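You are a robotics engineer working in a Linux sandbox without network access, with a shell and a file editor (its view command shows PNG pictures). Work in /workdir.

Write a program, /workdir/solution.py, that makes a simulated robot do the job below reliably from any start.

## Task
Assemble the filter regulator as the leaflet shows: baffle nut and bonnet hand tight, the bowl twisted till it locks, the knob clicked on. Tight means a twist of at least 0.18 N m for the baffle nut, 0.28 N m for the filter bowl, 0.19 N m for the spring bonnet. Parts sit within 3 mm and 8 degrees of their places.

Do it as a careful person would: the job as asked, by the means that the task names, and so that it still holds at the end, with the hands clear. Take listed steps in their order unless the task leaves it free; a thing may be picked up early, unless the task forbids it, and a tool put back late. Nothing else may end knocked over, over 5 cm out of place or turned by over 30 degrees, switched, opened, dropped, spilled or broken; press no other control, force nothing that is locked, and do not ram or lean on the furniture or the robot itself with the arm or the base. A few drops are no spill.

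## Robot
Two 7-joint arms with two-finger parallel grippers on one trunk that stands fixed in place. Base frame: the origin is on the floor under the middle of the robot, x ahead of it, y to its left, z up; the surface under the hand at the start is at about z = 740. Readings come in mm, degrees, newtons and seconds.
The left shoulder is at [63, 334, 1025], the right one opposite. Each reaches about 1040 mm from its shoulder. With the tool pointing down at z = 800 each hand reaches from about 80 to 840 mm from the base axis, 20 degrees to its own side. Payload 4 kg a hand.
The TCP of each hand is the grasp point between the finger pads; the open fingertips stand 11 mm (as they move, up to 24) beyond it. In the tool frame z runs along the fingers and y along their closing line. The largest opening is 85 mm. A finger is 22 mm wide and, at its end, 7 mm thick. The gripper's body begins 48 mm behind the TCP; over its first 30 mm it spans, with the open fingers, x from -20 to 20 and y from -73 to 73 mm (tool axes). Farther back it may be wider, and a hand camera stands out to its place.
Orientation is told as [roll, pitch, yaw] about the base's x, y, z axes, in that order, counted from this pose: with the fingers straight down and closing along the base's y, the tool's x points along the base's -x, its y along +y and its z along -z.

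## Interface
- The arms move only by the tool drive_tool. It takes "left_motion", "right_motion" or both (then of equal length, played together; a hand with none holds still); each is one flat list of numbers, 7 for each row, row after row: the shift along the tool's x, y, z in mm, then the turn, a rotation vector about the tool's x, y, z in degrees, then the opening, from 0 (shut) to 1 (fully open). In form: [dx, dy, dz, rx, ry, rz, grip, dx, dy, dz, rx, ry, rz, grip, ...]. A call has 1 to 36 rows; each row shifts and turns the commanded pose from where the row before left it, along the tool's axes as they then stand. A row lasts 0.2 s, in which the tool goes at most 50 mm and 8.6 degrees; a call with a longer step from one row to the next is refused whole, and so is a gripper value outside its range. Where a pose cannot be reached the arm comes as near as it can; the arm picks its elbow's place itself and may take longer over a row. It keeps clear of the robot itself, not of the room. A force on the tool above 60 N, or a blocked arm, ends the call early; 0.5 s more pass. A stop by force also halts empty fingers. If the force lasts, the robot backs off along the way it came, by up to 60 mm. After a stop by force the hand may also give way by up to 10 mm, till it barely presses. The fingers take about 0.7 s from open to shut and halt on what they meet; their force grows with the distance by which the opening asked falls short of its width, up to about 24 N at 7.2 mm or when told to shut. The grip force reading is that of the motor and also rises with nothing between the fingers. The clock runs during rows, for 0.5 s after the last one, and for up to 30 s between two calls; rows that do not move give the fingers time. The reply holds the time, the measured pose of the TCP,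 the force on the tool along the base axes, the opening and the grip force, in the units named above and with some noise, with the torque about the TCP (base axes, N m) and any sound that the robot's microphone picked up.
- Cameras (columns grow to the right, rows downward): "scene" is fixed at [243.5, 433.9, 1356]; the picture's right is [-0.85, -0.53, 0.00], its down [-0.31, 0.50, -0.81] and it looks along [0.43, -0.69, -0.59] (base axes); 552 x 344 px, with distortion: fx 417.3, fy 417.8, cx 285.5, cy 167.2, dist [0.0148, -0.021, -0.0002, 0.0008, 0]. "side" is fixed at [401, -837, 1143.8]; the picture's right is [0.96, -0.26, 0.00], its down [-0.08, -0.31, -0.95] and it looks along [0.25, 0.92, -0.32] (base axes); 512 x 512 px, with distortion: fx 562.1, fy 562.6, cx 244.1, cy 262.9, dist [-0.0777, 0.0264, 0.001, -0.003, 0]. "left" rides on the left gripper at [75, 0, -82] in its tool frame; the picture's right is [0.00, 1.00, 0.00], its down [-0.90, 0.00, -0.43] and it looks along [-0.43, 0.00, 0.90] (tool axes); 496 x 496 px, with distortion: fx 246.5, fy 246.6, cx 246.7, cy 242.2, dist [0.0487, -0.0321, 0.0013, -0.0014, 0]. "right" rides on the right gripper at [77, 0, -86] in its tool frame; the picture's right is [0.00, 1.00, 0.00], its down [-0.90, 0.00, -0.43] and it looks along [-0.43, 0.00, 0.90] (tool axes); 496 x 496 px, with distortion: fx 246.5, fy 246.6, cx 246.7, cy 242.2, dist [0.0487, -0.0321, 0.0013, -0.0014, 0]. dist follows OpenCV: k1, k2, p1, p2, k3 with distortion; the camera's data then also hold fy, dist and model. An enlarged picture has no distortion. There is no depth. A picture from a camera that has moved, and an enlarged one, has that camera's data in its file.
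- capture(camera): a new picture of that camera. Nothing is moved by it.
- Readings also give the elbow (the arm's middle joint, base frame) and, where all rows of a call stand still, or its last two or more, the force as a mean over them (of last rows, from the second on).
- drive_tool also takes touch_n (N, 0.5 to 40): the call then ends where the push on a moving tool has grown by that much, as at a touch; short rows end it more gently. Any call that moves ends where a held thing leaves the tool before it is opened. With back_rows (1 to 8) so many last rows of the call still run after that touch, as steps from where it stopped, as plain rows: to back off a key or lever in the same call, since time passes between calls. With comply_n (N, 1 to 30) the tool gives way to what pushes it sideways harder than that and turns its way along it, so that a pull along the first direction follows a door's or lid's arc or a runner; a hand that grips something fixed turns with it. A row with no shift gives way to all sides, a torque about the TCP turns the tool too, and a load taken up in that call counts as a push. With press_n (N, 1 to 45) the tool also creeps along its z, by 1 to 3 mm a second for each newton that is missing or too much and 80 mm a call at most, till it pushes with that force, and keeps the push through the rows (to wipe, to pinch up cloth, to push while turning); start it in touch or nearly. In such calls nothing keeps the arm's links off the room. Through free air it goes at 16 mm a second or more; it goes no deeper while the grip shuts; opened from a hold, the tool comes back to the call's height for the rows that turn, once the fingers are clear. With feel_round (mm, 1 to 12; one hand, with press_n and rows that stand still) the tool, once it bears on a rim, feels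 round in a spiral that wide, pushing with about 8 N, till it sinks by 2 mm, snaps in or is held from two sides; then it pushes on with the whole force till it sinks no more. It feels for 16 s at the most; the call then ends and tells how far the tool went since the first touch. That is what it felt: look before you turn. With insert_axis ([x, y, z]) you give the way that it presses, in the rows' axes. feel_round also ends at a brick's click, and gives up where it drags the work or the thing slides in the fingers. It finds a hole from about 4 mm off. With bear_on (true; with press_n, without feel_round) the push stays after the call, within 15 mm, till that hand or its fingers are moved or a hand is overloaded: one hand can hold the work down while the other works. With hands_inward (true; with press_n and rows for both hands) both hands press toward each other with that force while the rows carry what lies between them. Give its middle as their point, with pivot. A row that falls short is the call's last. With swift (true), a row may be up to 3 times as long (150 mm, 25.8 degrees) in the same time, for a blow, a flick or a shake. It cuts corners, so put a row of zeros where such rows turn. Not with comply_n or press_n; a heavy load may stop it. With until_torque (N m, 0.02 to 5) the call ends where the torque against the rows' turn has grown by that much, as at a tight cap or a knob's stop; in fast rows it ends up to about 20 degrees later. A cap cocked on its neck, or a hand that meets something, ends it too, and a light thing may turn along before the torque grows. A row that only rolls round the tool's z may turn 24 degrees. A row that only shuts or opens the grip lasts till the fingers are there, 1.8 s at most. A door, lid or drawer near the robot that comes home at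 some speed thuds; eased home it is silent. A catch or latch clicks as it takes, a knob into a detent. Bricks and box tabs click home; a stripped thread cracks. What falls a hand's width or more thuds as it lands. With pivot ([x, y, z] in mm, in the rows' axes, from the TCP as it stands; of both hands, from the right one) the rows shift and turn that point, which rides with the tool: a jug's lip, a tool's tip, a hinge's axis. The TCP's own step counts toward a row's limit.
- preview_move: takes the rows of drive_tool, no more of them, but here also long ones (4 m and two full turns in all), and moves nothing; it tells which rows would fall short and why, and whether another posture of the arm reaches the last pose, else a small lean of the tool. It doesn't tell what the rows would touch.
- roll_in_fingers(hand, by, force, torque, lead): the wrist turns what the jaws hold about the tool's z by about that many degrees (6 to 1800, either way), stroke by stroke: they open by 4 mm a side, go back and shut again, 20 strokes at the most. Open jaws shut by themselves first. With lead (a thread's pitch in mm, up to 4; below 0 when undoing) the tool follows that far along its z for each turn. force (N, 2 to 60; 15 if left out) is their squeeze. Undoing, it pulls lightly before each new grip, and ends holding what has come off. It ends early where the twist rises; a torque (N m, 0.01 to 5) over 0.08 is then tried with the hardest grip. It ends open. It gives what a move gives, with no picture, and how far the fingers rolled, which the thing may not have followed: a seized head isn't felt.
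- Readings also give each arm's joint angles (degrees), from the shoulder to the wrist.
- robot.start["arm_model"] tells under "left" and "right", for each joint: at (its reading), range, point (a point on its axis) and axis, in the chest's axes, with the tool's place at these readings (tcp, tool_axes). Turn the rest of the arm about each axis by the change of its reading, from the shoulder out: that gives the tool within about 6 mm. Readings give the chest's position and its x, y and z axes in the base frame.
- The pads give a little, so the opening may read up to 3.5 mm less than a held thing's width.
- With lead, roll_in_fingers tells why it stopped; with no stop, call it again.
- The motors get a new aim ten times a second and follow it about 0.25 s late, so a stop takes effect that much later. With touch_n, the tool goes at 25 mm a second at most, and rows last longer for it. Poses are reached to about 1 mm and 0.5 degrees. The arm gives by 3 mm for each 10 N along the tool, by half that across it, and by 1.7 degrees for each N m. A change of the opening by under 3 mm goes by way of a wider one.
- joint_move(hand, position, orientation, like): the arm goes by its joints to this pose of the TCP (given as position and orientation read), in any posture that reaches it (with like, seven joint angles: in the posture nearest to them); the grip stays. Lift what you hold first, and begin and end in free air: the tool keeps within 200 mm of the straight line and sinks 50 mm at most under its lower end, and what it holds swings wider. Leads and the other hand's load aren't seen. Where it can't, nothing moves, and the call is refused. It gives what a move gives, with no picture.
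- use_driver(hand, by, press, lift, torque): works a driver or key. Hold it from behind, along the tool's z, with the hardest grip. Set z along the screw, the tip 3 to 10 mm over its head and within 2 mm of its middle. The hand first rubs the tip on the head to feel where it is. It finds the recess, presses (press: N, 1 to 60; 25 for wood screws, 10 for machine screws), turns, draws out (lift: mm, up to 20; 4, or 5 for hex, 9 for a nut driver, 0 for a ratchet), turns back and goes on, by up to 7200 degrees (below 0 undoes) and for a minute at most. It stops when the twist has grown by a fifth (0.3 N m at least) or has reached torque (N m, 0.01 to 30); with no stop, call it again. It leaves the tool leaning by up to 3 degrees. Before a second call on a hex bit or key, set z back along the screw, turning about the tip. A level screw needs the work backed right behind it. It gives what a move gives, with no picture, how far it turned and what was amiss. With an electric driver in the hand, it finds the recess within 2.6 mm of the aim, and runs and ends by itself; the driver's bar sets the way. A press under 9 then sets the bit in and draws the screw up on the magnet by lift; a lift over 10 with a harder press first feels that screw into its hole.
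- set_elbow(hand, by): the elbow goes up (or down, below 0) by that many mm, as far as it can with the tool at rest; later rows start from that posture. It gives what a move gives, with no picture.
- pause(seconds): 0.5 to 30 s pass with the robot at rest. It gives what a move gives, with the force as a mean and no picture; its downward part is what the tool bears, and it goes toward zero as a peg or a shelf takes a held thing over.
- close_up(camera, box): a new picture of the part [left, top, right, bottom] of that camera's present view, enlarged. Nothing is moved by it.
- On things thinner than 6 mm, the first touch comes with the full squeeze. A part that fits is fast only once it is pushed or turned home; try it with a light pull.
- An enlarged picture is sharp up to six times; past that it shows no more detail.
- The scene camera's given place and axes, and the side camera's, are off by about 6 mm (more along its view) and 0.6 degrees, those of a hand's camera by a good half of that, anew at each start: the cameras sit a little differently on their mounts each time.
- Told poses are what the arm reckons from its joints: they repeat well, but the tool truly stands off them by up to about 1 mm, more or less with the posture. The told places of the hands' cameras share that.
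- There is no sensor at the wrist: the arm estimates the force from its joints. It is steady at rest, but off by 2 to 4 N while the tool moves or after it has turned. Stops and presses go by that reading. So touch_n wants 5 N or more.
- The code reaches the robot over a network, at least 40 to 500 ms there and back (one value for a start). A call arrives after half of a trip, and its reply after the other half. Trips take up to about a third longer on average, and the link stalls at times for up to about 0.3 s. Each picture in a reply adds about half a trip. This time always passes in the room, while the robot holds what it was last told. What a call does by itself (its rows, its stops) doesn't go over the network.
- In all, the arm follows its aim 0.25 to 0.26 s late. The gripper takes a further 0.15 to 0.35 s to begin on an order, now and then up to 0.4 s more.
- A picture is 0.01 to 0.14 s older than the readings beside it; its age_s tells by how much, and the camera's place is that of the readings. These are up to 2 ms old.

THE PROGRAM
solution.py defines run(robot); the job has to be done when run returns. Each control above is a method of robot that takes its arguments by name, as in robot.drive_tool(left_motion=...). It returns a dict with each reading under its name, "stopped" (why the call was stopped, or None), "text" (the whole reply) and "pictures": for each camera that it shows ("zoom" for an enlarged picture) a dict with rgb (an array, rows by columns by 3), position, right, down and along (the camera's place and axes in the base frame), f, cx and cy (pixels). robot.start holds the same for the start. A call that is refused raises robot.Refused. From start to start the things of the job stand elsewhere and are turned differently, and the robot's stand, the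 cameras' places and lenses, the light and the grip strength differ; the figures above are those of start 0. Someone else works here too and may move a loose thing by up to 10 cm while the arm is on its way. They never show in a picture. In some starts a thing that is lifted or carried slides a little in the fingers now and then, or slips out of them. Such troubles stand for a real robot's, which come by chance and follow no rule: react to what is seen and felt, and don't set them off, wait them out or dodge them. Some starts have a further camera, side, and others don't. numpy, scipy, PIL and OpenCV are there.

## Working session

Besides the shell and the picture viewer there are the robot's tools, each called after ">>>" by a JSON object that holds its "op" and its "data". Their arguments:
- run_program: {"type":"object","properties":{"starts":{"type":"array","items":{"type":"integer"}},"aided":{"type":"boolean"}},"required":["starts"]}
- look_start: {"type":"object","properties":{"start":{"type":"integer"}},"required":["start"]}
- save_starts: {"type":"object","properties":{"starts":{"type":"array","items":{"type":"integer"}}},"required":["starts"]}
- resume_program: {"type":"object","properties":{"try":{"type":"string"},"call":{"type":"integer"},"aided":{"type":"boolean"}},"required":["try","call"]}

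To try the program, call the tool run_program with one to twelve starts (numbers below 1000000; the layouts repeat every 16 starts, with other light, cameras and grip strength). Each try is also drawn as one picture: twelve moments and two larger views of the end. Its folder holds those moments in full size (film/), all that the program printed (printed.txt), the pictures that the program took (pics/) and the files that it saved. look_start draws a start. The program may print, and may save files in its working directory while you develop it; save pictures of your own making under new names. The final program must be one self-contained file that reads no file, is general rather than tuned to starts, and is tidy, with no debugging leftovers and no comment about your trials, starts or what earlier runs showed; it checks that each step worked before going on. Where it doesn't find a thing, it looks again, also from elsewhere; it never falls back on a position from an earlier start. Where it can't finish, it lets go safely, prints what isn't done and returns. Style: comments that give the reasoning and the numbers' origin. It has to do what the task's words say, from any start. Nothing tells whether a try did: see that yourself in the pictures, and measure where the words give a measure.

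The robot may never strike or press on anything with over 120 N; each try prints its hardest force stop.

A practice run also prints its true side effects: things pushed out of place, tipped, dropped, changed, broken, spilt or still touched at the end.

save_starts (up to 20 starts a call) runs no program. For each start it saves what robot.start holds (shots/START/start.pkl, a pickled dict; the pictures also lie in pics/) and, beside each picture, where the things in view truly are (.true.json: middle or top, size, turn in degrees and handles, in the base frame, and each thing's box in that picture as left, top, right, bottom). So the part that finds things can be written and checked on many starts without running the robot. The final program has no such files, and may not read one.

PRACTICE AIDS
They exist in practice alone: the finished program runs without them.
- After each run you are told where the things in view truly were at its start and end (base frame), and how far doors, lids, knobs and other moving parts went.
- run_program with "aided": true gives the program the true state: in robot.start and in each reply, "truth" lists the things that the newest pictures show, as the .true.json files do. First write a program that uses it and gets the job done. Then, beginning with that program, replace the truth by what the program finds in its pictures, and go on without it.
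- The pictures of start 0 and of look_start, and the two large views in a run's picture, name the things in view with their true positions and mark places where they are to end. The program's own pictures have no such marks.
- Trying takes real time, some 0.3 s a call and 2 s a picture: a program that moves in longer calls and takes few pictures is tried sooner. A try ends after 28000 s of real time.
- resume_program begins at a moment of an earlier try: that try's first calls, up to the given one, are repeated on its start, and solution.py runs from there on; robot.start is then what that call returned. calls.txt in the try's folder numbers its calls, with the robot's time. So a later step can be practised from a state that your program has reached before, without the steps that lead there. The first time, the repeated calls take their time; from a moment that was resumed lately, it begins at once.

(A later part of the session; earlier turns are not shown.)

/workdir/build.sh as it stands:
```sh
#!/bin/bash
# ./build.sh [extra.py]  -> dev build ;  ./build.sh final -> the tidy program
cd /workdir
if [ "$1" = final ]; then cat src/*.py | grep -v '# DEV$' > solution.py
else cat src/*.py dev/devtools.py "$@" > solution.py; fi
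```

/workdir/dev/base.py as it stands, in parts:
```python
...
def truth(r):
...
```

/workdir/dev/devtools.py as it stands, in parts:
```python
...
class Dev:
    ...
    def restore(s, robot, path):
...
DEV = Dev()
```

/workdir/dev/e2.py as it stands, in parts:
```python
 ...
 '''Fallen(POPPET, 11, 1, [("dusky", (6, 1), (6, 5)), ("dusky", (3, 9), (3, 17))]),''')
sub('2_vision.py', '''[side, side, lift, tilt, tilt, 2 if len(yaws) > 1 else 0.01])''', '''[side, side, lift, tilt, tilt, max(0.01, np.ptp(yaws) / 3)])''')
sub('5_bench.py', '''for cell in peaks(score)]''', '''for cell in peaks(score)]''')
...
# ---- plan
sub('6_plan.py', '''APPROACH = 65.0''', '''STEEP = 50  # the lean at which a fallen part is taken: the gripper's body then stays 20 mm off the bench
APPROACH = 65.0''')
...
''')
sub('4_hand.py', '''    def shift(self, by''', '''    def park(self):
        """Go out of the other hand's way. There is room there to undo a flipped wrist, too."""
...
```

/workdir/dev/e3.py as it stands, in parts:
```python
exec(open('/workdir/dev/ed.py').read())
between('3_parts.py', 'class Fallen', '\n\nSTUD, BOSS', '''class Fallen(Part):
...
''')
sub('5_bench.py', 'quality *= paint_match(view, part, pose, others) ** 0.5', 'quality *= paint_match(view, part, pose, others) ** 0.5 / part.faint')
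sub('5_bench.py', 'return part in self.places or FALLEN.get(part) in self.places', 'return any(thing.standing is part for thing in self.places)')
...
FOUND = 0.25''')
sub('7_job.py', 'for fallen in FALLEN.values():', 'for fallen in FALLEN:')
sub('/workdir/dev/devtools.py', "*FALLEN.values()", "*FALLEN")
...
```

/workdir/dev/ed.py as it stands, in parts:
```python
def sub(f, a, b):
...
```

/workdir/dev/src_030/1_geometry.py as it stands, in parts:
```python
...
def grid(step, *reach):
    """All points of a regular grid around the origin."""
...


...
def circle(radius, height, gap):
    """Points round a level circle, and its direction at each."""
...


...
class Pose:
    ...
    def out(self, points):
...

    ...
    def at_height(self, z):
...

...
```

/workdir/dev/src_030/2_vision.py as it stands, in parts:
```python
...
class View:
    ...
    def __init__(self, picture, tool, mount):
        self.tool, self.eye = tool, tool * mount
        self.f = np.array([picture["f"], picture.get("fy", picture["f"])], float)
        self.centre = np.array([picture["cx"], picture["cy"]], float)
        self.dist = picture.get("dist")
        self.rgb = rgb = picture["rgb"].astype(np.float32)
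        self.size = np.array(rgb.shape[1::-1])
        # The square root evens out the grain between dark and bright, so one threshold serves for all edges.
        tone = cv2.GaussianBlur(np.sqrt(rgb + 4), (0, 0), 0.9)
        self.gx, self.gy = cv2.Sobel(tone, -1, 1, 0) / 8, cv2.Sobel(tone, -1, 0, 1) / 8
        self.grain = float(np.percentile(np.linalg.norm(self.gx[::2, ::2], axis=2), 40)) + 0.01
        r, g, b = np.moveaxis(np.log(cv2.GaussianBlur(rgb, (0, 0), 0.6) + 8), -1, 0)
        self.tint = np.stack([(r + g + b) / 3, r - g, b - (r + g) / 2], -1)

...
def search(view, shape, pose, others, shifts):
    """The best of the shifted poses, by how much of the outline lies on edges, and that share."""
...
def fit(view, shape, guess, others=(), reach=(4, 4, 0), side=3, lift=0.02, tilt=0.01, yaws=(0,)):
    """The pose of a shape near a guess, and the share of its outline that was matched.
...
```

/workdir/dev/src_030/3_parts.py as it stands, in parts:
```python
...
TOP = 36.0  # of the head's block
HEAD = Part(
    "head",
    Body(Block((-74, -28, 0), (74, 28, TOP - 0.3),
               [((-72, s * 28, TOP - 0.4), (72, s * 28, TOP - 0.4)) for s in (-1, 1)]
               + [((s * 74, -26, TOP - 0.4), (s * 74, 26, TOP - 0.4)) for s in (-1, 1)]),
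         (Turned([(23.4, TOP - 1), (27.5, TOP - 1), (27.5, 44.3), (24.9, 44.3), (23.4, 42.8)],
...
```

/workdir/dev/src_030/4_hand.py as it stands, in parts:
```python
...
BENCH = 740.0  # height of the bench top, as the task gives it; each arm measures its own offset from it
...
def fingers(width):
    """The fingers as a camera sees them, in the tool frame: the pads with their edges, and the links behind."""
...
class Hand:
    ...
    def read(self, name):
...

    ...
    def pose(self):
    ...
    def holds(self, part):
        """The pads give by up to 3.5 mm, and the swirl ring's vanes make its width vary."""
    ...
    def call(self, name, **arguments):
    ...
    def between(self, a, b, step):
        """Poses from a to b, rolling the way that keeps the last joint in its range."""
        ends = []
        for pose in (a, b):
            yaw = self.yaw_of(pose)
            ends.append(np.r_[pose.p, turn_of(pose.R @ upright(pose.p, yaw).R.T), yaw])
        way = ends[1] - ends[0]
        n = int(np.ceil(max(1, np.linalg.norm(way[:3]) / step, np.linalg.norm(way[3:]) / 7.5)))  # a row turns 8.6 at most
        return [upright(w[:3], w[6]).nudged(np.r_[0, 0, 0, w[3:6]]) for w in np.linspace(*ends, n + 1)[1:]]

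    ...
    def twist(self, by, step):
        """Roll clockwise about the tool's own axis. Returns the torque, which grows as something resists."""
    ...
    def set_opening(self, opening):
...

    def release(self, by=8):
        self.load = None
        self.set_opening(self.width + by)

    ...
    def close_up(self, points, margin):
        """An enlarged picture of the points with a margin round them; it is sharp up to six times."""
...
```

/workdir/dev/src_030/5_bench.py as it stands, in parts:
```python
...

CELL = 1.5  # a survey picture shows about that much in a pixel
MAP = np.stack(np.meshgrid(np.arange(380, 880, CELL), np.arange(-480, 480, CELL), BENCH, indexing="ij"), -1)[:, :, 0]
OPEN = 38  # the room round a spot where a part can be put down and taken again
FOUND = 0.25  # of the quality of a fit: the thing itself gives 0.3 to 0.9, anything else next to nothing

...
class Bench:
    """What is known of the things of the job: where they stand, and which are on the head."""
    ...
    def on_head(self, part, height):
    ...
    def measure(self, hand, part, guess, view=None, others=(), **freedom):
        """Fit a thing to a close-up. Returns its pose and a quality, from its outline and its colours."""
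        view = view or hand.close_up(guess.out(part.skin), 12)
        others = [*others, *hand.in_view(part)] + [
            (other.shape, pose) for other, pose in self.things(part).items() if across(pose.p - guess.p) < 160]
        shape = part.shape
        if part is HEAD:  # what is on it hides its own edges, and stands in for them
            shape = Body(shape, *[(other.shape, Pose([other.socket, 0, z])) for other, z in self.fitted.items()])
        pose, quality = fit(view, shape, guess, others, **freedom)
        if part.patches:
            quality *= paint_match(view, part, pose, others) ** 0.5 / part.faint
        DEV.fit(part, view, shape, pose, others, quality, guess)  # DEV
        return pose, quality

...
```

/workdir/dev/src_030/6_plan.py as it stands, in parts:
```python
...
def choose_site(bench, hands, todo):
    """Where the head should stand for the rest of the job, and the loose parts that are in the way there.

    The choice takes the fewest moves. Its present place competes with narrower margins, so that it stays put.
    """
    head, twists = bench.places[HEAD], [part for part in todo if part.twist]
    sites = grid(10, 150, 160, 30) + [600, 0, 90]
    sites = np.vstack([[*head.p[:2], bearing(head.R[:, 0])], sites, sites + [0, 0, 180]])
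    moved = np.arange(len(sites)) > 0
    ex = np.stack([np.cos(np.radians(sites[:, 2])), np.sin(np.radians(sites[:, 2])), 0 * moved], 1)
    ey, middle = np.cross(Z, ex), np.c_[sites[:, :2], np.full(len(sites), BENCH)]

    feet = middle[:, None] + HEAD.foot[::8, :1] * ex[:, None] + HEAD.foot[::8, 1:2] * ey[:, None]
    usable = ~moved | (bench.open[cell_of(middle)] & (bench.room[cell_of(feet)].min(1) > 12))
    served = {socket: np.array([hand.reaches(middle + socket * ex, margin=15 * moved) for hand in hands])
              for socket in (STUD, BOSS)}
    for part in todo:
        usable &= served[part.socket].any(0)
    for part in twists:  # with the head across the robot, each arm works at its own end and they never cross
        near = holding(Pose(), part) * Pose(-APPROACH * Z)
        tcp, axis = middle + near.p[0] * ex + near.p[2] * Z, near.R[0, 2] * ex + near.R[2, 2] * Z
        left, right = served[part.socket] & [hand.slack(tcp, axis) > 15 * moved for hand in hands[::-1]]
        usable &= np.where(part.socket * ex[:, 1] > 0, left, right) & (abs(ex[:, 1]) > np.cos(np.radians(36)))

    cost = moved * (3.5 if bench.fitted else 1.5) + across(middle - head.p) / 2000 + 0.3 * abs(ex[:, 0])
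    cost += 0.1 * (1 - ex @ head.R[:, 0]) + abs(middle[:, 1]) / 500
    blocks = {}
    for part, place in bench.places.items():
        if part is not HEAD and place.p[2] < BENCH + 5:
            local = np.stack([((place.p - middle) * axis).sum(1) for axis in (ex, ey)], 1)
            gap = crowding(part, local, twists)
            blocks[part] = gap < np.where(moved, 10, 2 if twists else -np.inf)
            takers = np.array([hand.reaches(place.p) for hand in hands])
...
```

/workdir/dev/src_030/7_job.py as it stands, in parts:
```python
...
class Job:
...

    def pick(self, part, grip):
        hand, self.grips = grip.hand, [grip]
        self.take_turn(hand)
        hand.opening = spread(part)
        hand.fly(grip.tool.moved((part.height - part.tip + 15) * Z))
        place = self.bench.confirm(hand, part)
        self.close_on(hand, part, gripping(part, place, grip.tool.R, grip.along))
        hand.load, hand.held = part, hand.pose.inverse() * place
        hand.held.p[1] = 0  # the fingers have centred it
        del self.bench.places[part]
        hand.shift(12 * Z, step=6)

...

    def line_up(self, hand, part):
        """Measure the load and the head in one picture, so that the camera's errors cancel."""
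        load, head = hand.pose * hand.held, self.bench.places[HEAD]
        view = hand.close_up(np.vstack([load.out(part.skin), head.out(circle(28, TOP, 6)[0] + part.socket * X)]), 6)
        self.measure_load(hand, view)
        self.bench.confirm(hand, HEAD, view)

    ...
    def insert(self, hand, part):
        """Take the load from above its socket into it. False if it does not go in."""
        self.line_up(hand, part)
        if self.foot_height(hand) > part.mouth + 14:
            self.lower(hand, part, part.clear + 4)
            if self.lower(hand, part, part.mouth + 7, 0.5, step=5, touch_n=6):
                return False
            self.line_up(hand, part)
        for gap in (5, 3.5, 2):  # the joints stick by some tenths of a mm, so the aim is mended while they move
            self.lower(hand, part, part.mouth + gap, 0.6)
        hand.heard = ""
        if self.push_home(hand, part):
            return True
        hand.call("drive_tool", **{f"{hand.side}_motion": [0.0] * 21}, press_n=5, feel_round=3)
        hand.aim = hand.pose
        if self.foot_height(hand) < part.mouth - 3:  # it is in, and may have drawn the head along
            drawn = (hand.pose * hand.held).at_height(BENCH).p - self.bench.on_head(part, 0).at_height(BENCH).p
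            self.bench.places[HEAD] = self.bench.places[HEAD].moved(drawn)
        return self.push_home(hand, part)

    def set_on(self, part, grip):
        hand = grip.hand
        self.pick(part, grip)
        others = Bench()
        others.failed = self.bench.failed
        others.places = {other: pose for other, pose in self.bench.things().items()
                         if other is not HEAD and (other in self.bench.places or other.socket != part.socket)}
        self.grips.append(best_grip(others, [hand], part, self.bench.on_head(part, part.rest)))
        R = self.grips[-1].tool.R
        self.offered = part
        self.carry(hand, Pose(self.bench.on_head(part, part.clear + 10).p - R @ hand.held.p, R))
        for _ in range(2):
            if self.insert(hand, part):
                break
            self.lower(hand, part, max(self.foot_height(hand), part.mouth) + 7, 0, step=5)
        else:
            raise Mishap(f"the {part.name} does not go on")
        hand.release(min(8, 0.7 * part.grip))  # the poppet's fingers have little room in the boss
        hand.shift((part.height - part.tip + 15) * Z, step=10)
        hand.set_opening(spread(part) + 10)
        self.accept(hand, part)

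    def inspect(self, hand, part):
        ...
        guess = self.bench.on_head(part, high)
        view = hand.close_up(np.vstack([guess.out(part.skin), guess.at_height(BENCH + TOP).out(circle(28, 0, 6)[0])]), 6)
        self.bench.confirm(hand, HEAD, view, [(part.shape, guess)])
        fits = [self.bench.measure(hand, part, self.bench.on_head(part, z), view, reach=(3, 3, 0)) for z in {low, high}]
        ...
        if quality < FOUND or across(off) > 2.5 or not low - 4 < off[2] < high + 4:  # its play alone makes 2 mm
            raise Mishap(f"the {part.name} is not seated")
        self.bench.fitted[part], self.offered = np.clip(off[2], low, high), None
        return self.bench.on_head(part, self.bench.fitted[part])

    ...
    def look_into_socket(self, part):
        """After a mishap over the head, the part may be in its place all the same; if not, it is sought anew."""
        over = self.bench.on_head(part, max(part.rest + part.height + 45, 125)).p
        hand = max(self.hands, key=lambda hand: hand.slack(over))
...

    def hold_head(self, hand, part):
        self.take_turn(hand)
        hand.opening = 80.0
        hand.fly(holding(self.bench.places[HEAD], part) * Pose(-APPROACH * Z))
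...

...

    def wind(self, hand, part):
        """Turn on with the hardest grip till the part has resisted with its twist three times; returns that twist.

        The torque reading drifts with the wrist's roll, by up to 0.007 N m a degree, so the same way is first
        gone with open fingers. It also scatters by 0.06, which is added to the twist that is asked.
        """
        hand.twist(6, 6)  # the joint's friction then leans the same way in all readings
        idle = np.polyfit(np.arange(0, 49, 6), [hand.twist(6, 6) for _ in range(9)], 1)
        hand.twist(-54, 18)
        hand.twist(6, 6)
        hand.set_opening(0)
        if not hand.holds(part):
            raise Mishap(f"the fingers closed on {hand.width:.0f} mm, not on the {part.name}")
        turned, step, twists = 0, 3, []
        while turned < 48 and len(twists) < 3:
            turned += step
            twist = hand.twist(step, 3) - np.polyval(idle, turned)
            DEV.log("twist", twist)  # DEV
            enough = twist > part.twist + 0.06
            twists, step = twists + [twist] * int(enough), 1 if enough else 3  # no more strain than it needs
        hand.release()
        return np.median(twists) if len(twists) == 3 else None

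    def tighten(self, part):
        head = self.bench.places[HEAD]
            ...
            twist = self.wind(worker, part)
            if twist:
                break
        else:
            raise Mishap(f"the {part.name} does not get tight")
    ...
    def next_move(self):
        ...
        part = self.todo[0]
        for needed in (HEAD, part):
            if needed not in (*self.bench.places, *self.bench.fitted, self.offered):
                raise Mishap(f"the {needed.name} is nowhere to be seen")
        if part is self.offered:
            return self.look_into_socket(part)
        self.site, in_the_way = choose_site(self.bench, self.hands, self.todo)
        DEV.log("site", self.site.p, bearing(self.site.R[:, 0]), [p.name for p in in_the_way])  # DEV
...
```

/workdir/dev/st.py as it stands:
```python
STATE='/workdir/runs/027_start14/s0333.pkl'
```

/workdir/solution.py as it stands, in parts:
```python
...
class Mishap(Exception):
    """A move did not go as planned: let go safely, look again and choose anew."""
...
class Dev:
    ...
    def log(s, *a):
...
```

```bash
cd /workdir; echo "STATE='/workdir/runs/031_start103/s0138.pkl'" > dev/st.py; cat > dev/x5.py <<'E'

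def run(robot):
    job = DEV.restore(robot, STATE)
    part = job.todo[0]
    head = job.bench.places[HEAD]
    hand, holder = job.hands if part.socket * head.R[1, 0] > 0 else job.hands[::-1]
    for h in job.hands: h.aim = h.pose
    hand.opening = hand.width
    def true():
        hand.call("close_up", camera=hand.side, box=[150, 150, 350, 350])
        t = DEV.truth.get(part.name); h = DEV.truth.get('regulator head')
        return t and t['yaw'], h and h['yaw'], t and t['foot_top_z']
    hand.twist(6, 6)
    print('open', hand.read('torque')[2], true())
    hand.set_opening(0)
    print('shut', hand.read('torque')[2], hand.width, true())
    for i in range(40):
        T = hand.twist(3, 3)
        T2 = hand.call('pause', seconds=1.0)[hand.side + '_torque'][2]
        print(3 * i + 3, 'T', T, T2, 'other', holder.read('torque')[2], 'w', hand.width, true(), hand.heard)
    hand.release()
    print('open', hand.read('torque')[2], true())
E
./build.sh dev/st.py dev/x5.py
```

```text
(no output)
```

>>> {"op": "resume_program", "data": {"try": "031_start103", "call": 174, "aided": true}}

```text
start 103: the program ran to its end; ended at 545 s after 126 calls; force stops 0; side effects: fr head is still touched; picture: runs/032_start103/film.png
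truly, at the start (base frame, mm): regulator head middle [722.0, -90.0, 783.0], turned 73.0 degrees; swirl ring middle [609.0, -279.0, 746.0], turned 86.0 degrees; filter element middle [661.0, 136.0, 756.0], turned 122.0 degrees; valve poppet middle [754.0, 30.0, 749.0], turned -88.0 degrees; diaphragm middle [575.0, 161.0, 748.0], turned -11.0 degrees; range spring middle [763.0, 72.0, 756.0], turned -36.0 degrees; baffle nut middle [687.0, 50.0, 745.0], turned -144.0 degrees; filter bowl middle [572.0, -23.0, 781.0], turned -46.0 degrees; spring bonnet middle [463.0, -149.0, 765.0], turned -61.0 degrees; setting knob middle [666.0, -260.0, 751.0], turned 29.0 degrees; coil spring middle [538.0, 300.0, 747.0], turned 120.0 degrees; coil spring middle [542.0, 350.0, 747.0], turned 50.0 degrees; cylinder cap middle [614.0, 266.0, 744.0], turned -55.0 degrees; cylinder cap middle [610.0, 338.0, 744.0], turned -90.0 degrees; coil spring middle [538.0, 400.0, 747.0], turned -20.0 degrees; cylinder cap middle [692.0, 266.0, 744.0], turned 15.0 degrees
truly, at the end (base frame, mm): regulator head middle [500.0, 29.0, 783.0], turned 89.0 degrees; swirl ring middle [500.0, -11.0, 782.0], turned 84.0 degrees; filter element middle [499.0, -10.0, 801.0], turned 120.0 degrees; valve poppet middle [754.0, 30.0, 749.0], turned -88.0 degrees; diaphragm middle [575.0, 161.0, 748.0], turned -11.0 degrees; range spring middle [763.0, 72.0, 756.0], turned -36.0 degrees; baffle nut middle [500.0, -11.0, 822.0], turned 164.0 degrees; filter bowl middle [572.0, -23.0, 781.0], turned -46.0 degrees; spring bonnet middle [463.0, -149.0, 765.0], turned -61.0 degrees; setting knob middle [666.0, -260.0, 751.0], turned 29.0 degrees; cylinder cap middle [614.0, 266.0, 744.0], turned -55.0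 degrees; coil spring middle [538.0, 300.0, 747.0], turned 120.0 degrees; cylinder cap middle [692.0, 266.0, 744.0], turned 15.0 degrees; coil spring middle [542.0, 350.0, 747.0], turned 50.0 degrees; cylinder cap middle [610.0, 338.0, 744.0], turned -90.0 degrees; cylinder cap middle [688.0, 338.0, 744.0], turned -20.0 degrees
er -0.02 w 34.4 (-156.0, 89.0, [817.0, 827.0]) 
12 T 0.31 0.12 other 0.1 w 34.4 (-158.0, 89.0, [817.0, 827.0]) 
15 T 0.37 0.15 other 0.03 w 34.4 (-161.0, 89.0, [817.0, 827.0]) 
18 T 0.23 0.21 other 0.08 w 34.4 (-162.0, 89.0, [817.0, 827.0]) 
21 T 0.32 0.31 other -0.31 w 34.0 (-163.0, 89.0, [817.0, 827.0]) 
24 T 0.26 -0.08 other -0.03 w 33.6 (-163.0, 89.0, [817.0, 827.0]) 
27 T 0.21 -0.15 other 0.09 w 33.2 (-163.0, 89.0, [817.0, 827.0]) 
30 T 0.5 -0.03 other -0.07 w 33.2 (-163.0, 89.0, [817.0, 828.0]) 
33 T 0.51 0.42 other -0.31 w 32.8 (-165.0, 89.0, [817.0, 828.0]) 
36 T 0.49 0.25 other -0.26 w 32.8 (-168.0, 89.0, [818.0, 828.0]) 
39 T 0.42 0.23 other -0.39 w 32.8 (-170.0, 89.0, [817.0, 828.0]) 
42 T 0.42 0.39 other 0.12 w 32.8 (-173.0, 89.0, [818.0, 828.0]) 
45 T 0.61 0.34 other -0.18 w 32.8 (-176.0, 89.0, [818.0, 828.0]) 
48 T 0.61 0.41 other -0.06 w 32.8 (-178.0, 89.0, [817.0, 827.0]) 
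51 T 0.57 0.41 other -0.13 w 33.2 (179.0, 89.0, [817.0, 828.0]) 
54 T 0.52 0.5 other -0.27 w 33.2 (177.0, 89.0, [818.0, 828.0]) 
57 T 0.88 0.6 other -0.09 w 33.2 (175.0, 89.0, [817.0, 828.0]) 
60 T 0.72 0.63 other -0.27 w 33.2 (172.0, 89.0, [818.0, 828.0]) 
63 T 0.68 0.47 other -0.08 w 33.2 (170.0, 89.0, [817.0, 828.0]) 
66 T 0.82 0.79 other -0.36 w 33.6 (168.0, 89.0, [818.0, 828.0]) 
69 T 0.49 0.56 other -0.13 w 34.0 (168.0, 89.0, [818.0, 828.0]) 
72 T 0.66 0.3 other -0.04 w 34.0 (168.0, 89.0, [818.0, 828.0]) 
75 T 0.66 0.64 other -0.63 w 34.4 (167.0, 89.0, [818.0, 828.0]) 
78 T 0.43 0.11 other 0.14 w 34.4 (167.0, 89.0, [818.0, 828.0]) 
81 T 0.58 0.18 other -0.08 w 34.4 (167.0, 89.0, [818.0, 828.0]) 
84 T 0.32 0.22 other -0.08 w 34.4 (167.0, 89.0, [818.0, 828.0]) 
87 T 0.24 0.12 other 0.02 w 34.0 (167.0, 89.0, [818.0, 828.0]) 
90 T 0.18 0.17 other -0.26 w 33.6 (167.0, 89.0, [818.0, 828.0]) 
93 T 0.18 -0.02 other -0.02 w 33.2 (167.0, 89.0, [818.0, 828.0]) 
96 T 0.35 0.2 other 0.2 w 33.2 (167.0, 89.0, [818.0, 828.0]) 
99 T 0.56 0.41 other -0.04 w 32.8 (166.0, 89.0, [818.0, 828.0]) 
102 T 0.86 0.52 other -0.2 w 33.2 (165.0, 88.0, [818.0, 828.0]) 
105 T 0.82 0.54 other -0.25 w 33.6 (165.0, 88.0, [818.0, 828.0]) 
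108 T 0.69 0.31 other -0.37 w 34.0 (164.0, 88.0, [818.0, 828.0]) 
111 T 0.7 0.24 other -0.31 w 34.0 (164.0, 88.0, [818.0, 828.0]) 
114 T 0.56 0.35 other -0.28 w 34.4 (164.0, 88.0, [818.0, 829.0]) 
117 T 0.51 0.19 other -0.03 w 34.4 (164.0, 89.0, [818.0, 829.0]) 
120 T 0.58 0.27 other -0.15 w 34.4 (164.0, 89.0, [818.0, 829.0]) 
open 0.05 (164.0, 89.0, [817.0, 827.0])
```

```bash
cd /workdir; head -8 runs/032_start103/printed.txt; awk '/^487 /{p=1} /^517 /{p=0} p' runs/031_start103/calls.log | cut -c1-110 | head -8; echo "STATE='/workdir/runs/031_start103/s0461.pkl'" > dev/st.py; sed -i 's/range(40)/range(26)/' dev/x5.py; ./build.sh dev/st.py dev/x5.py
```

```text
open -0.01 (-147.0, 89.0, [817.0, 827.0])
shut -0.1 34.4 (-147.0, 89.0, [817.0, 827.0])
3 T 0.03 0.19 other 0.08 w 34.4 (-150.0, 89.0, [817.0, 827.0]) 
6 T 0.2 0.12 other -0.04 w 34.4 (-153.0, 89.0, [817.0, 827.0]) 
9 T 0.07 0.28 other -0.02 w 34.4 (-156.0, 89.0, [817.0, 827.0]) 
12 T 0.31 0.12 other 0.1 w 34.4 (-158.0, 89.0, [817.0, 827.0]) 
15 T 0.37 0.15 other 0.03 w 34.4 (-161.0, 89.0, [817.0, 827.0]) 
18 T 0.23 0.21 other 0.08 w 34.4 (-162.0, 89.0, [817.0, 827.0]) 
487 983.6 roll_in_fingers hand: left by: 987 force: 20 lead: 2.0 torque: 0.27 [500.3 69.6 823.9] yaw 116.8 j 2
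488 984.7  left: 2 [500.3 69.6 823.9] yaw 116.3 j 21 F [0.9 0.1 0.8] T -0.09 w 44.0 
489 985.7  left: 2 [499.8 69.6 823.0] yaw 116.3 j 21 F [0.3 0.6 0.1] T -0.06 w 44.0 
490 986.7  left: 2 [499.9 69.4 823.0] yaw 109.9 j 26 F [1.2 -1.9 0.5] T -0.13 w 44.0 
491 987.7  left: 2 [500.1 69.3 823.4] yaw 104.2 j 31 F [1.2 -2.1 -0.7] T -0.06 w 44.0 
492 988.7  left: 2 [500.0 69.1 823.5] yaw 98.0 j 36 F [2.1 -0.7 0.6] T -0.12 w 44.0 
493 989.7  left: 2 [500.0 69.1 823.5] yaw 91.8 j 41 F [0.2 -0.7 -0.6] T -0.03 w 44.0 
494 990.8  left: 2 [500.2 68.8 823.4] yaw 86.0 j 46 F [2.3 0.6 -0.9] T -0.19 w 44.0 
```

>>> {"op": "resume_program", "data": {"try": "031_start103", "call": 490, "aided": true}}

```text
start 103: the program ran to its end; ended at 1065 s after 84 calls; force stops 0; side effects: fr head is still touched; picture: runs/033_start103/film.png
truly, at the start (base frame, mm): regulator head middle [722.0, -90.0, 783.0], turned 73.0 degrees; swirl ring middle [609.0, -279.0, 746.0], turned 86.0 degrees; filter element middle [661.0, 136.0, 756.0], turned 122.0 degrees; valve poppet middle [754.0, 30.0, 749.0], turned -88.0 degrees; diaphragm middle [575.0, 161.0, 748.0], turned -11.0 degrees; range spring middle [763.0, 72.0, 756.0], turned -36.0 degrees; baffle nut middle [687.0, 50.0, 745.0], turned -144.0 degrees; filter bowl middle [572.0, -23.0, 781.0], turned -46.0 degrees; spring bonnet middle [463.0, -149.0, 765.0], turned -61.0 degrees; setting knob middle [666.0, -260.0, 751.0], turned 29.0 degrees; coil spring middle [538.0, 300.0, 747.0], turned 120.0 degrees; coil spring middle [542.0, 350.0, 747.0], turned 50.0 degrees; cylinder cap middle [614.0, 266.0, 744.0], turned -55.0 degrees; cylinder cap middle [610.0, 338.0, 744.0], turned -90.0 degrees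; coil spring middle [538.0, 400.0, 747.0], turned -20.0 degrees; cylinder cap middle [692.0, 266.0, 744.0], turned 15.0 degrees
truly, at the end (base frame, mm): regulator head middle [499.0, 30.0, 783.0], turned 88.0 degrees; swirl ring middle [498.0, -10.0, 782.0], turned 83.0 degrees; filter element middle [497.0, -10.0, 801.0], turned 120.0 degrees; valve poppet middle [500.0, 70.0, 767.0], turned -46.0 degrees; diaphragm middle [500.0, 70.0, 784.0], turned 29.0 degrees; range spring middle [499.0, 70.0, 796.0], turned -36.0 degrees; baffle nut middle [498.0, -10.0, 822.0], turned -165.0 degrees; filter bowl middle [498.0, -10.0, 817.0], turned -137.0 degrees; spring bonnet middle [500.0, 70.0, 802.0], turned 119.0 degrees; setting knob middle [666.0, -260.0, 751.0], turned 29.0 degrees; cylinder cap middle [692.0, 266.0, 744.0], turned 15.0 degrees; regulator leaflet middle [891.0, -60.0, 873.0], turned -90.0 degrees
open -0.06 (125.0, 89.0, [776.0, 827.0])
shut -0.01 28.8 (125.0, 89.0, [776.0, 827.0])
3 T 0.25 0.22 other -0.2 w 28.8 (123.0, 88.0, [776.0, 827.0]) 
6 T 0.31 0.25 other -0.44 w 28.8 (120.0, 88.0, [776.0, 827.0]) 
9 T 0.35 0.42 other -0.51 w 28.8 (119.0, 88.0, [776.0, 827.0]) 
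12 T 0.38 0.27 other -0.12 w 29.2 (119.0, 88.0, [776.0, 827.0]) 
15 T 0.27 0.21 other -0.48 w 29.2 (119.0, 88.0, [776.0, 827.0]) 
18 T 0.28 0.28 other -0.46 w 29.2 (119.0, 88.0, [776.0, 827.0]) 
21 T 0.13 0.08 other 0.05 w 28.8 (119.0, 88.0, [776.0, 827.0]) 
24 T 0.27 0.22 other -0.32 w 28.8 (119.0, 88.0, [776.0, 827.0]) 
27 T 0.21 0.35 other -0.32 w 29.2 (119.0, 88.0, [776.0, 827.0]) 
30 T 0.33 0.31 other -0.22 w 29.2 (119.0, 88.0, [776.0, 827.0]) 
33 T 0.34 0.36 other -0.17 w 29.2 (119.0, 88.0, [776.0, 827.0]) 
36 T 0.33 0.21 other -0.03 w 29.2 (119.0, 88.0, [776.0, 827.0]) 
39 T 0.24 0.29 other 0.01 w 28.8 (119.0, 88.0, [776.0, 827.0]) 
42 T 0.28 0.05 other 0.08 w 29.2 (119.0, 88.0, [776.0, 827.0]) 
45 T 0.26 0.23 other -0.3 w 29.2 (119.0, 88.0, [776.0, 827.0]) 
48 T 0.15 0.06 other -0.24 w 29.2 (119.0, 88.0, [776.0, 827.0]) 
51 T 0.09 0.1 other -0.17 w 28.8 (119.0, 88.0, [776.0, 827.0]) 
54 T 0.06 -0.03 other -0.28 w 28.8 (119.0, 88.0, [776.0, 827.0]) 
57 T 0.07 -0.02 other -0.18 w 29.2 (119.0, 88.0, [776.0, 827.0]) 
60 T -0.02 -0.06 other -0.08 w 29.2 (119.0, 88.0, [776.0, 827.0]) 
63 T 0.07 0.15 other -0.26 w 29.2 (119.0, 88.0, [776.0, 827.0]) 
66 T 0.16 0.23 other -0.18 w 29.2 (118.0, 88.0, [776.0, 827.0]) 
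69 T 0.16 0.08 other -0.58 w 28.8 (118.0, 88.0, [776.0, 827.0]) 
72 T 0.11 0.14 other -0.16 w 29.2 (118.0, 88.0, [776.0, 827.0]) 
75 T 0.11 0.0 other -0.34 w 29.2 (118.0, 88.0, [776.0, 827.0]) 
78 T 0.1 0.0 other -0.37 w 29.2 (118.0, 88.0, [776.0, 827.0]) 
open -0.28 (119.0, 88.0, [776.0, 827.0])
```

```bash
cd /workdir; cat > dev/tq.py <<'E'
import re,glob,numpy as np,sys
rows=[]
for d in sorted(sum([glob.glob(p) for p in sys.argv[1:]],[])):
    L=open(d+'/calls.log').read().split('\n')
    T=lambda l: float(re.search(r' T (-?[\d.]+)',l)[1]); Yw=lambda l: float(re.search(r'yaw (-?[\d.]+)',l)[1]); W=lambda l: float(re.search(r' w (-?[\d.]+)',l)[1])
    i=0
    while i<len(L):
        if '# twist' in L[i]:
            j=i; tw=[]
            while j<len(L) and '# twist' in L[j]: tw.append(L[j-1]); j+=2
            post=L[j-1]; shut=L[i-2]; pre=L[i-3]; back=L[i-4]; idle=L[i-13:i-4]
            y0=Yw(pre); ang=lambda l:(y0-Yw(l)+180)%360-180
            p=np.polyfit([ang(l) for l in idle],[T(l) for l in idle],1)
            r=lambda l:T(l)-np.polyval(p,ang(l))
            w=W(shut); name='nut' if 31<w<37 else 'bonnet' if w<31 else 'bowl'
            rows.append((name,r(back),r(pre),r(shut),r(post),np.std([r(l) for l in idle],ddof=2),p[0]))
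            if name=='nut': print(d[5:],'pre %.2f shut %.2f post %.2f turned %.0f'%(r(pre),r(shut),r(post),ang(tw[-1])),np.round([r(l) for l in tw],2))
            i=j
        i+=1
A=np.array([r[1:] for r in rows]); print(len(A)); print('mean',A.mean(0).round(3)); print('std',A.std(0).round(3)); print(np.corrcoef(A[:,:4].T).round(2))
E
python3 dev/tq.py 'runs/020_*' 'runs/031_*'
```

```text
020_start10 pre 0.04 shut -0.13 post -0.13 turned 13 [0.04 0.25 0.19 0.22 0.26 0.32]
020_start11 pre 0.05 shut -0.05 post 0.00 turned 25 [ 0.13  0.13  0.25  0.21  0.1   0.16 -0.02  0.15  0.32  0.42]
020_start12 pre 0.00 shut 0.01 post -0.04 turned 8 [0.37 0.27 0.22 0.34]
020_start13 pre -0.13 shut -0.28 post 0.08 turned 10 [0.08 0.24 0.27 0.33 0.28]
020_start14 pre 0.03 shut 0.09 post -0.05 turned 10 [0.34 0.13 0.27 0.23 0.28]
020_start15 pre 0.03 shut 0.01 post 0.11 turned 17 [0.3  0.3  0.23 0.16 0.05 0.22 0.43]
020_start16 pre -0.07 shut -0.06 post 0.06 turned 34 [0.15 0.15 0.2  0.12 0.26 0.32 0.21 0.15 0.17 0.06 0.11 0.11 0.39]
020_start4 pre -0.06 shut -0.09 post 0.06 turned 10 [0.18 0.35 0.19 0.52 0.53]
020_start6 pre -0.15 shut -0.19 post 0.02 turned 20 [0.1  0.24 0.22 0.06 0.27 0.23 0.52 0.33]
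020_start7 pre 0.04 shut 0.05 post -0.09 turned 20 [0.21 0.16 0.27 0.21 0.25 0.16 0.19 0.25]
020_start8 pre 0.04 shut -0.03 post 0.14 turned 7 [0.06 0.32 0.35 0.42]
020_start9 pre 0.04 shut 0.08 post -0.01 turned 26 [0.22 0.19 0.16 0.07 0.22 0.24 0.18 0.24 0.2  0.3 ]
031_start100 pre 0.05 shut 0.09 post 0.14 turned 8 [0.33 0.23 0.26 0.38]
031_start101 pre 0.02 shut 0.10 post 0.03 turned 25 [ 0.18  0.09 -0.01  0.12  0.26  0.19  0.1   0.34  0.18  0.52]
031_start102 pre -0.02 shut 0.00 post -0.04 turned 5 [0.25 0.31 0.35]
031_start103 pre 0.13 shut -0.06 post -0.02 turned 26 [ 0.05 -0.02  0.4   0.16  0.13  0.06  0.3   0.24  0.05  0.3 ]
031_start104 pre -0.05 shut -0.14 post 0.04 turned 17 [0.17 0.25 0.21 0.13 0.01 0.29 0.3 ]
031_start105 pre -0.01 shut 0.02 post -0.06 turned 8 [0.16 0.25 0.38 0.26]
031_start106 pre -0.11 shut 0.06 post -0.05 turned 7 [0.38 0.33 0.17 0.38]
031_start14 pre 0.05 shut 0.14 post -0.02 turned 7 [0.25 0.28 0.19 0.34]
031_start15 pre -0.06 shut 0.02 post 0.04 turned 14 [0.09 0.1  0.28 0.24 0.29 0.37]
031_start16 pre 0.02 shut 0.17 post -0.00 turned 7 [0.27 0.12 0.25 0.25]
031_start4 pre 0.28 shut 0.35 post 0.31 turned 4 [0.68 0.67 0.48]
031_start7 pre -0.05 shut 0.02 post 0.01 turned 14 [0.17 0.2  0.34 0.16 0.35 0.28]
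70
mean [-0.008  0.009  0.014  0.031  0.061  0.001]
std [0.098 0.091 0.105 0.096 0.02  0.002]
[[1.   0.57 0.54 0.38]
 [0.57 1.   0.73 0.48]
 [0.54 0.73 1.   0.35]
 [0.38 0.48 0.35 1.  ]]
```

```bash
cd /workdir; python3 - <<'E'
exec(open('dev/ed.py').read())
between('7_job.py','    def wind(self, hand, part):','    def tighten(self, part):','''    def wind(self, hand, part):
        """Turn on with the hardest grip, for one stroke or till the part resists firmly. Returns the twist reached.

        The torque reading drifts with the wrist's roll, by up to 0.007 N m a degree, so the same way is first gone
        with open fingers. It also scatters by 0.1, so medians are taken, and the aim is 0.25 over what is asked.
        """
        hand.twist(6, 6)  # the joint's friction then leans the same way in all readings
        idle = np.polyfit(np.arange(0, 49, 6), [hand.twist(6, 6) for _ in range(9)], 1)
        hand.twist(-54, 18)
        hand.twist(6, 6)
        hand.grip(part)
        firm, turned, twists, reached = part.twist + 0.25, 0, [0, 0], 0
        while turned < 48 and reached < firm:
            step = 1 if twists[-1] > firm else 3  # no more strain than it needs
            turned += step
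            twists.append(hand.twist(step, 3) - np.polyval(idle, turned))
            reached = max(reached, np.median(twists[-3:]))
            DEV.log("twist", twists[-1])  # DEV
        hand.release()
        return reached - max(0, hand.read("torque")[2] - np.polyval(idle, turned))  # what stays was not the part's

''')
sub('7_job.py','''            if twist:
                break
''','''            if twist > part.twist + 0.05:
                break
''')
sub('7_job.py','''        hand.set_opening(0)
        if not hand.holds(part):
            raise Mishap(f"the fingers closed on {hand.width:.0f} mm, not on the {part.name}")
''','''        hand.grip(part)
''')
sub('7_job.py','''        hand.set_opening(0)
        if not hand.holds(HEAD):
            raise Mishap("the holding hand missed the head")
''','''        hand.grip(HEAD)
''')
sub('4_hand.py','''    def release(self, by=8):
''','''    def grip(self, part):
        self.set_opening(0)
        if not self.holds(part):
            raise Mishap(f"the fingers closed on {self.width:.0f} mm, not on the {part.name}")

    def release(self, by=8):
''')
E
./build.sh final; awk 'length>120{print FILENAME": "FNR": "length}' src/*.py; grep -n "DEV" solution.py; python3 - <<'E'
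import ast,re
s=open('/workdir/solution.py').read(); t=ast.parse(s)
names=[n.name for n in ast.walk(t) if isinstance(n,(ast.FunctionDef,ast.ClassDef))]
names+=[a.asname or a.name for n in ast.walk(t) if isinstance(n,(ast.Import,ast.ImportFrom)) for a in n.names]
names+=[n.id for n in ast.walk(t) if isinstance(n,ast.Name) and isinstance(n.ctx,ast.Store)]
names+=[n.attr for n in ast.walk(t) if isinstance(n,ast.Attribute) and isinstance(n.ctx,ast.Store)]
for n in sorted(set(names)):
    if len(re.findall(r'\b'+n+r'\b',s))<2: print('unused',n)
for f in ast.walk(t):
    if isinstance(f,ast.FunctionDef):
        used={n.id for n in ast.walk(f) if isinstance(n,ast.Name) and isinstance(n.ctx,ast.Load)}
        for a in f.args.args:
            if a.arg not in used and a.arg!='self': print('unused arg',f.name,a.arg)
        for n in ast.walk(f):
            if isinstance(n,ast.Name) and isinstance(n.ctx,ast.Store) and n.id not in used and n.id!='_': print('unused var',f.name,n.id)
loads={n.attr for n in ast.walk(t) if isinstance(n,ast.Attribute) and isinstance(n.ctx,ast.Load)}
print({n.attr for n in ast.walk(t) if isinstance(n,ast.Attribute) and isinstance(n.ctx,ast.Store)}-loads)
for p in re.findall(r'^    "(\w+)": \(\(',s,re.M): print(p,s.count('"%s"'%p),end='; ')
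E
```

```text
src/4_hand.py: 157: 122
src/7_job.py: 241: 121
unused __mul__
unused arg edges eye
{'rgb'}
bench 4; glass 3; grey 2; white 2; lime 2; brown 3; brass 6; dusky 3; black 10; green 4; blue 2; 
```

```bash
cd /workdir; python3 - <<'E'
exec(open('dev/ed.py').read())
sub('2_vision.py','''        self.rgb = rgb = picture["rgb"].astype(np.float32)
''','''        rgb = picture["rgb"].astype(np.float32)
        self.rgb = rgb  # DEV
''')
sub('4_hand.py','''        n = int(np.ceil(max(1, np.linalg.norm(way[:3]) / step, np.linalg.norm(way[3:]) / 7.5)))  # a row turns 8.6 at most
''','''        # A row may turn by 8.6 degrees at most.
        n = int(np.ceil(max(1, np.linalg.norm(way[:3]) / step, np.linalg.norm(way[3:]) / 7.5)))
''')
sub('7_job.py','''        view = hand.close_up(np.vstack([guess.out(part.skin), guess.at_height(BENCH + TOP).out(circle(28, 0, 6)[0])]), 6)
''','''        view = self.socket_view(hand, part, guess)
''')
sub('7_job.py','''    def line_up(self, hand, part):
        """Measure the load and the head in one picture, so that the camera's errors cancel."""
        load, head = hand.pose * hand.held, self.bench.places[HEAD]
        view = hand.close_up(np.vstack([load.out(part.skin), head.out(circle(28, TOP, 6)[0] + part.socket * X)]), 6)
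''','''    def socket_view(self, hand, part, pose):
        """A close-up of a part at that pose and of the head round its socket, so that the camera's errors cancel."""
        rim = self.bench.on_head(part, TOP).out(circle(28, 0, 6)[0])
        return hand.close_up(np.vstack([pose.out(part.skin), rim]), 6)

    def line_up(self, hand, part):
        view = self.socket_view(hand, part, hand.pose * hand.held)
''')
sub('7_job.py','''        for needed in (HEAD, part):
            if needed not in (*self.bench.places, *self.bench.fitted, self.offered):
                raise Mishap(f"the {needed.name} is nowhere to be seen")
        if part is self.offered:
            return self.look_into_socket(part)
''','''        if HEAD not in self.bench.places:
            raise Mishap("the head is nowhere to be seen")
        if part not in (*self.bench.places, *self.bench.fitted):
            return self.look_into_socket(part)
''')
sub('7_job.py','''        """After a mishap over the head, the part may be in its place all the same; if not, it is sought anew."""
''','''        """A part that is not on the bench may have gone into its place at a mishap; if not, it is sought anew."""
''')
sub('7_job.py','''            raise Mishap(f"the {part.name} is not seated")
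''','''            raise Mishap(f"the {part.name} does not show in its place on the head")
''')
sub('7_job.py','''    def set_on(self, part, grip):
        hand = grip.hand
        self.pick(part, grip)
        others = Bench()
''','''    def set_on(self, part, grip):
        """Take a part from the bench into its socket, and see that it sits there."""
        hand = grip.hand
        self.pick(part, grip)
        # The part is round, so the tool may come at any yaw: the one that best clears the other socket's stack.
        others = Bench()
''')
sub('7_job.py','''        hand.call("drive_tool", **{f"{hand.side}_motion": [0.0] * 21}, press_n=5, feel_round=3)
''','''        # It bears on a rim: feel round for the opening, with three rows that stand still and keep the grip shut.
        hand.call("drive_tool", **{f"{hand.side}_motion": [0.0] * 21}, press_n=5, feel_round=3)
''')
sub('7_job.py','''    def hold_head(self, hand, part):
''','''    def hold_head(self, hand, part):
        """The head stands loose and would turn along with the part."""
''')
sub('7_job.py','''    def tighten(self, part):
''','''    def tighten(self, part):
        """Start the thread or the lock, run the part down, twist it tight and see that it is on its seat."""
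''')
sub('7_job.py','''    def pick(self, part, grip):
''','''    def pick(self, part, grip):
        """Look once more from just above, in case the part was moved meanwhile; then take it and lift it."""
''')
sub('6_plan.py','''    cost = moved * (3.5 if bench.fitted else 1.5) +''','''    # Costs count in moves of one part. The head costs more, above all once loose parts ride on it; the small terms
    # break ties toward a short way, little turning and a place squarely before the robot.
    cost = moved * (3.5 if bench.fitted else 1.5) +''')
sub('6_plan.py','''    sites = grid(10, 150, 160, 30) + [600, 0, 90]
''','''    sites = grid(10, 150, 160, 30) + [600, 0, 90]  # (x, y, yaw), where the reach of the two arms overlaps
''')
sub('5_bench.py','''CELL = 1.5  # a survey picture shows about that much in a pixel
''','''CELL = 1.5  # a survey picture shows about that much in a pixel; the map covers the bench as far as the arms reach
''')
sub('5_bench.py','''OPEN = 38  # the room round a spot where a part can be put down and taken again
''','''OPEN = 38  # the room round a spot where a part may be put down: the widest one and a finger beside it
''')
sub('5_bench.py','''        pose, quality = fit(view, shape, guess, others, **freedom)
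''','''        pose, quality = fit(view, shape, guess, others, **freedom)
''')
E
./build.sh; awk 'length>120{print FILENAME": "FNR": "length}' src/*.py; python3 -c "import solution"; cat > dev/ok.py <<'E'
# judges runs from the 'truly, at the end' text kept in the run folders, if there
import sys,glob
for d in sys.argv[1:]: print(d, sorted(x.split('/')[-1] for x in glob.glob(d+'/*') if not x.endswith(('.pkl','.jpg'))))
E
python3 dev/ok.py runs/031_start4; df -h /workdir | tail -1; du -sh runs
```

```text
runs/031_start4 ['calls.log', 'calls.txt', 'film', 'film.png', 'pics', 'printed.txt', 'solution.py']
/dev/vda        252G   14G   68G  17% /
12G	runs
```

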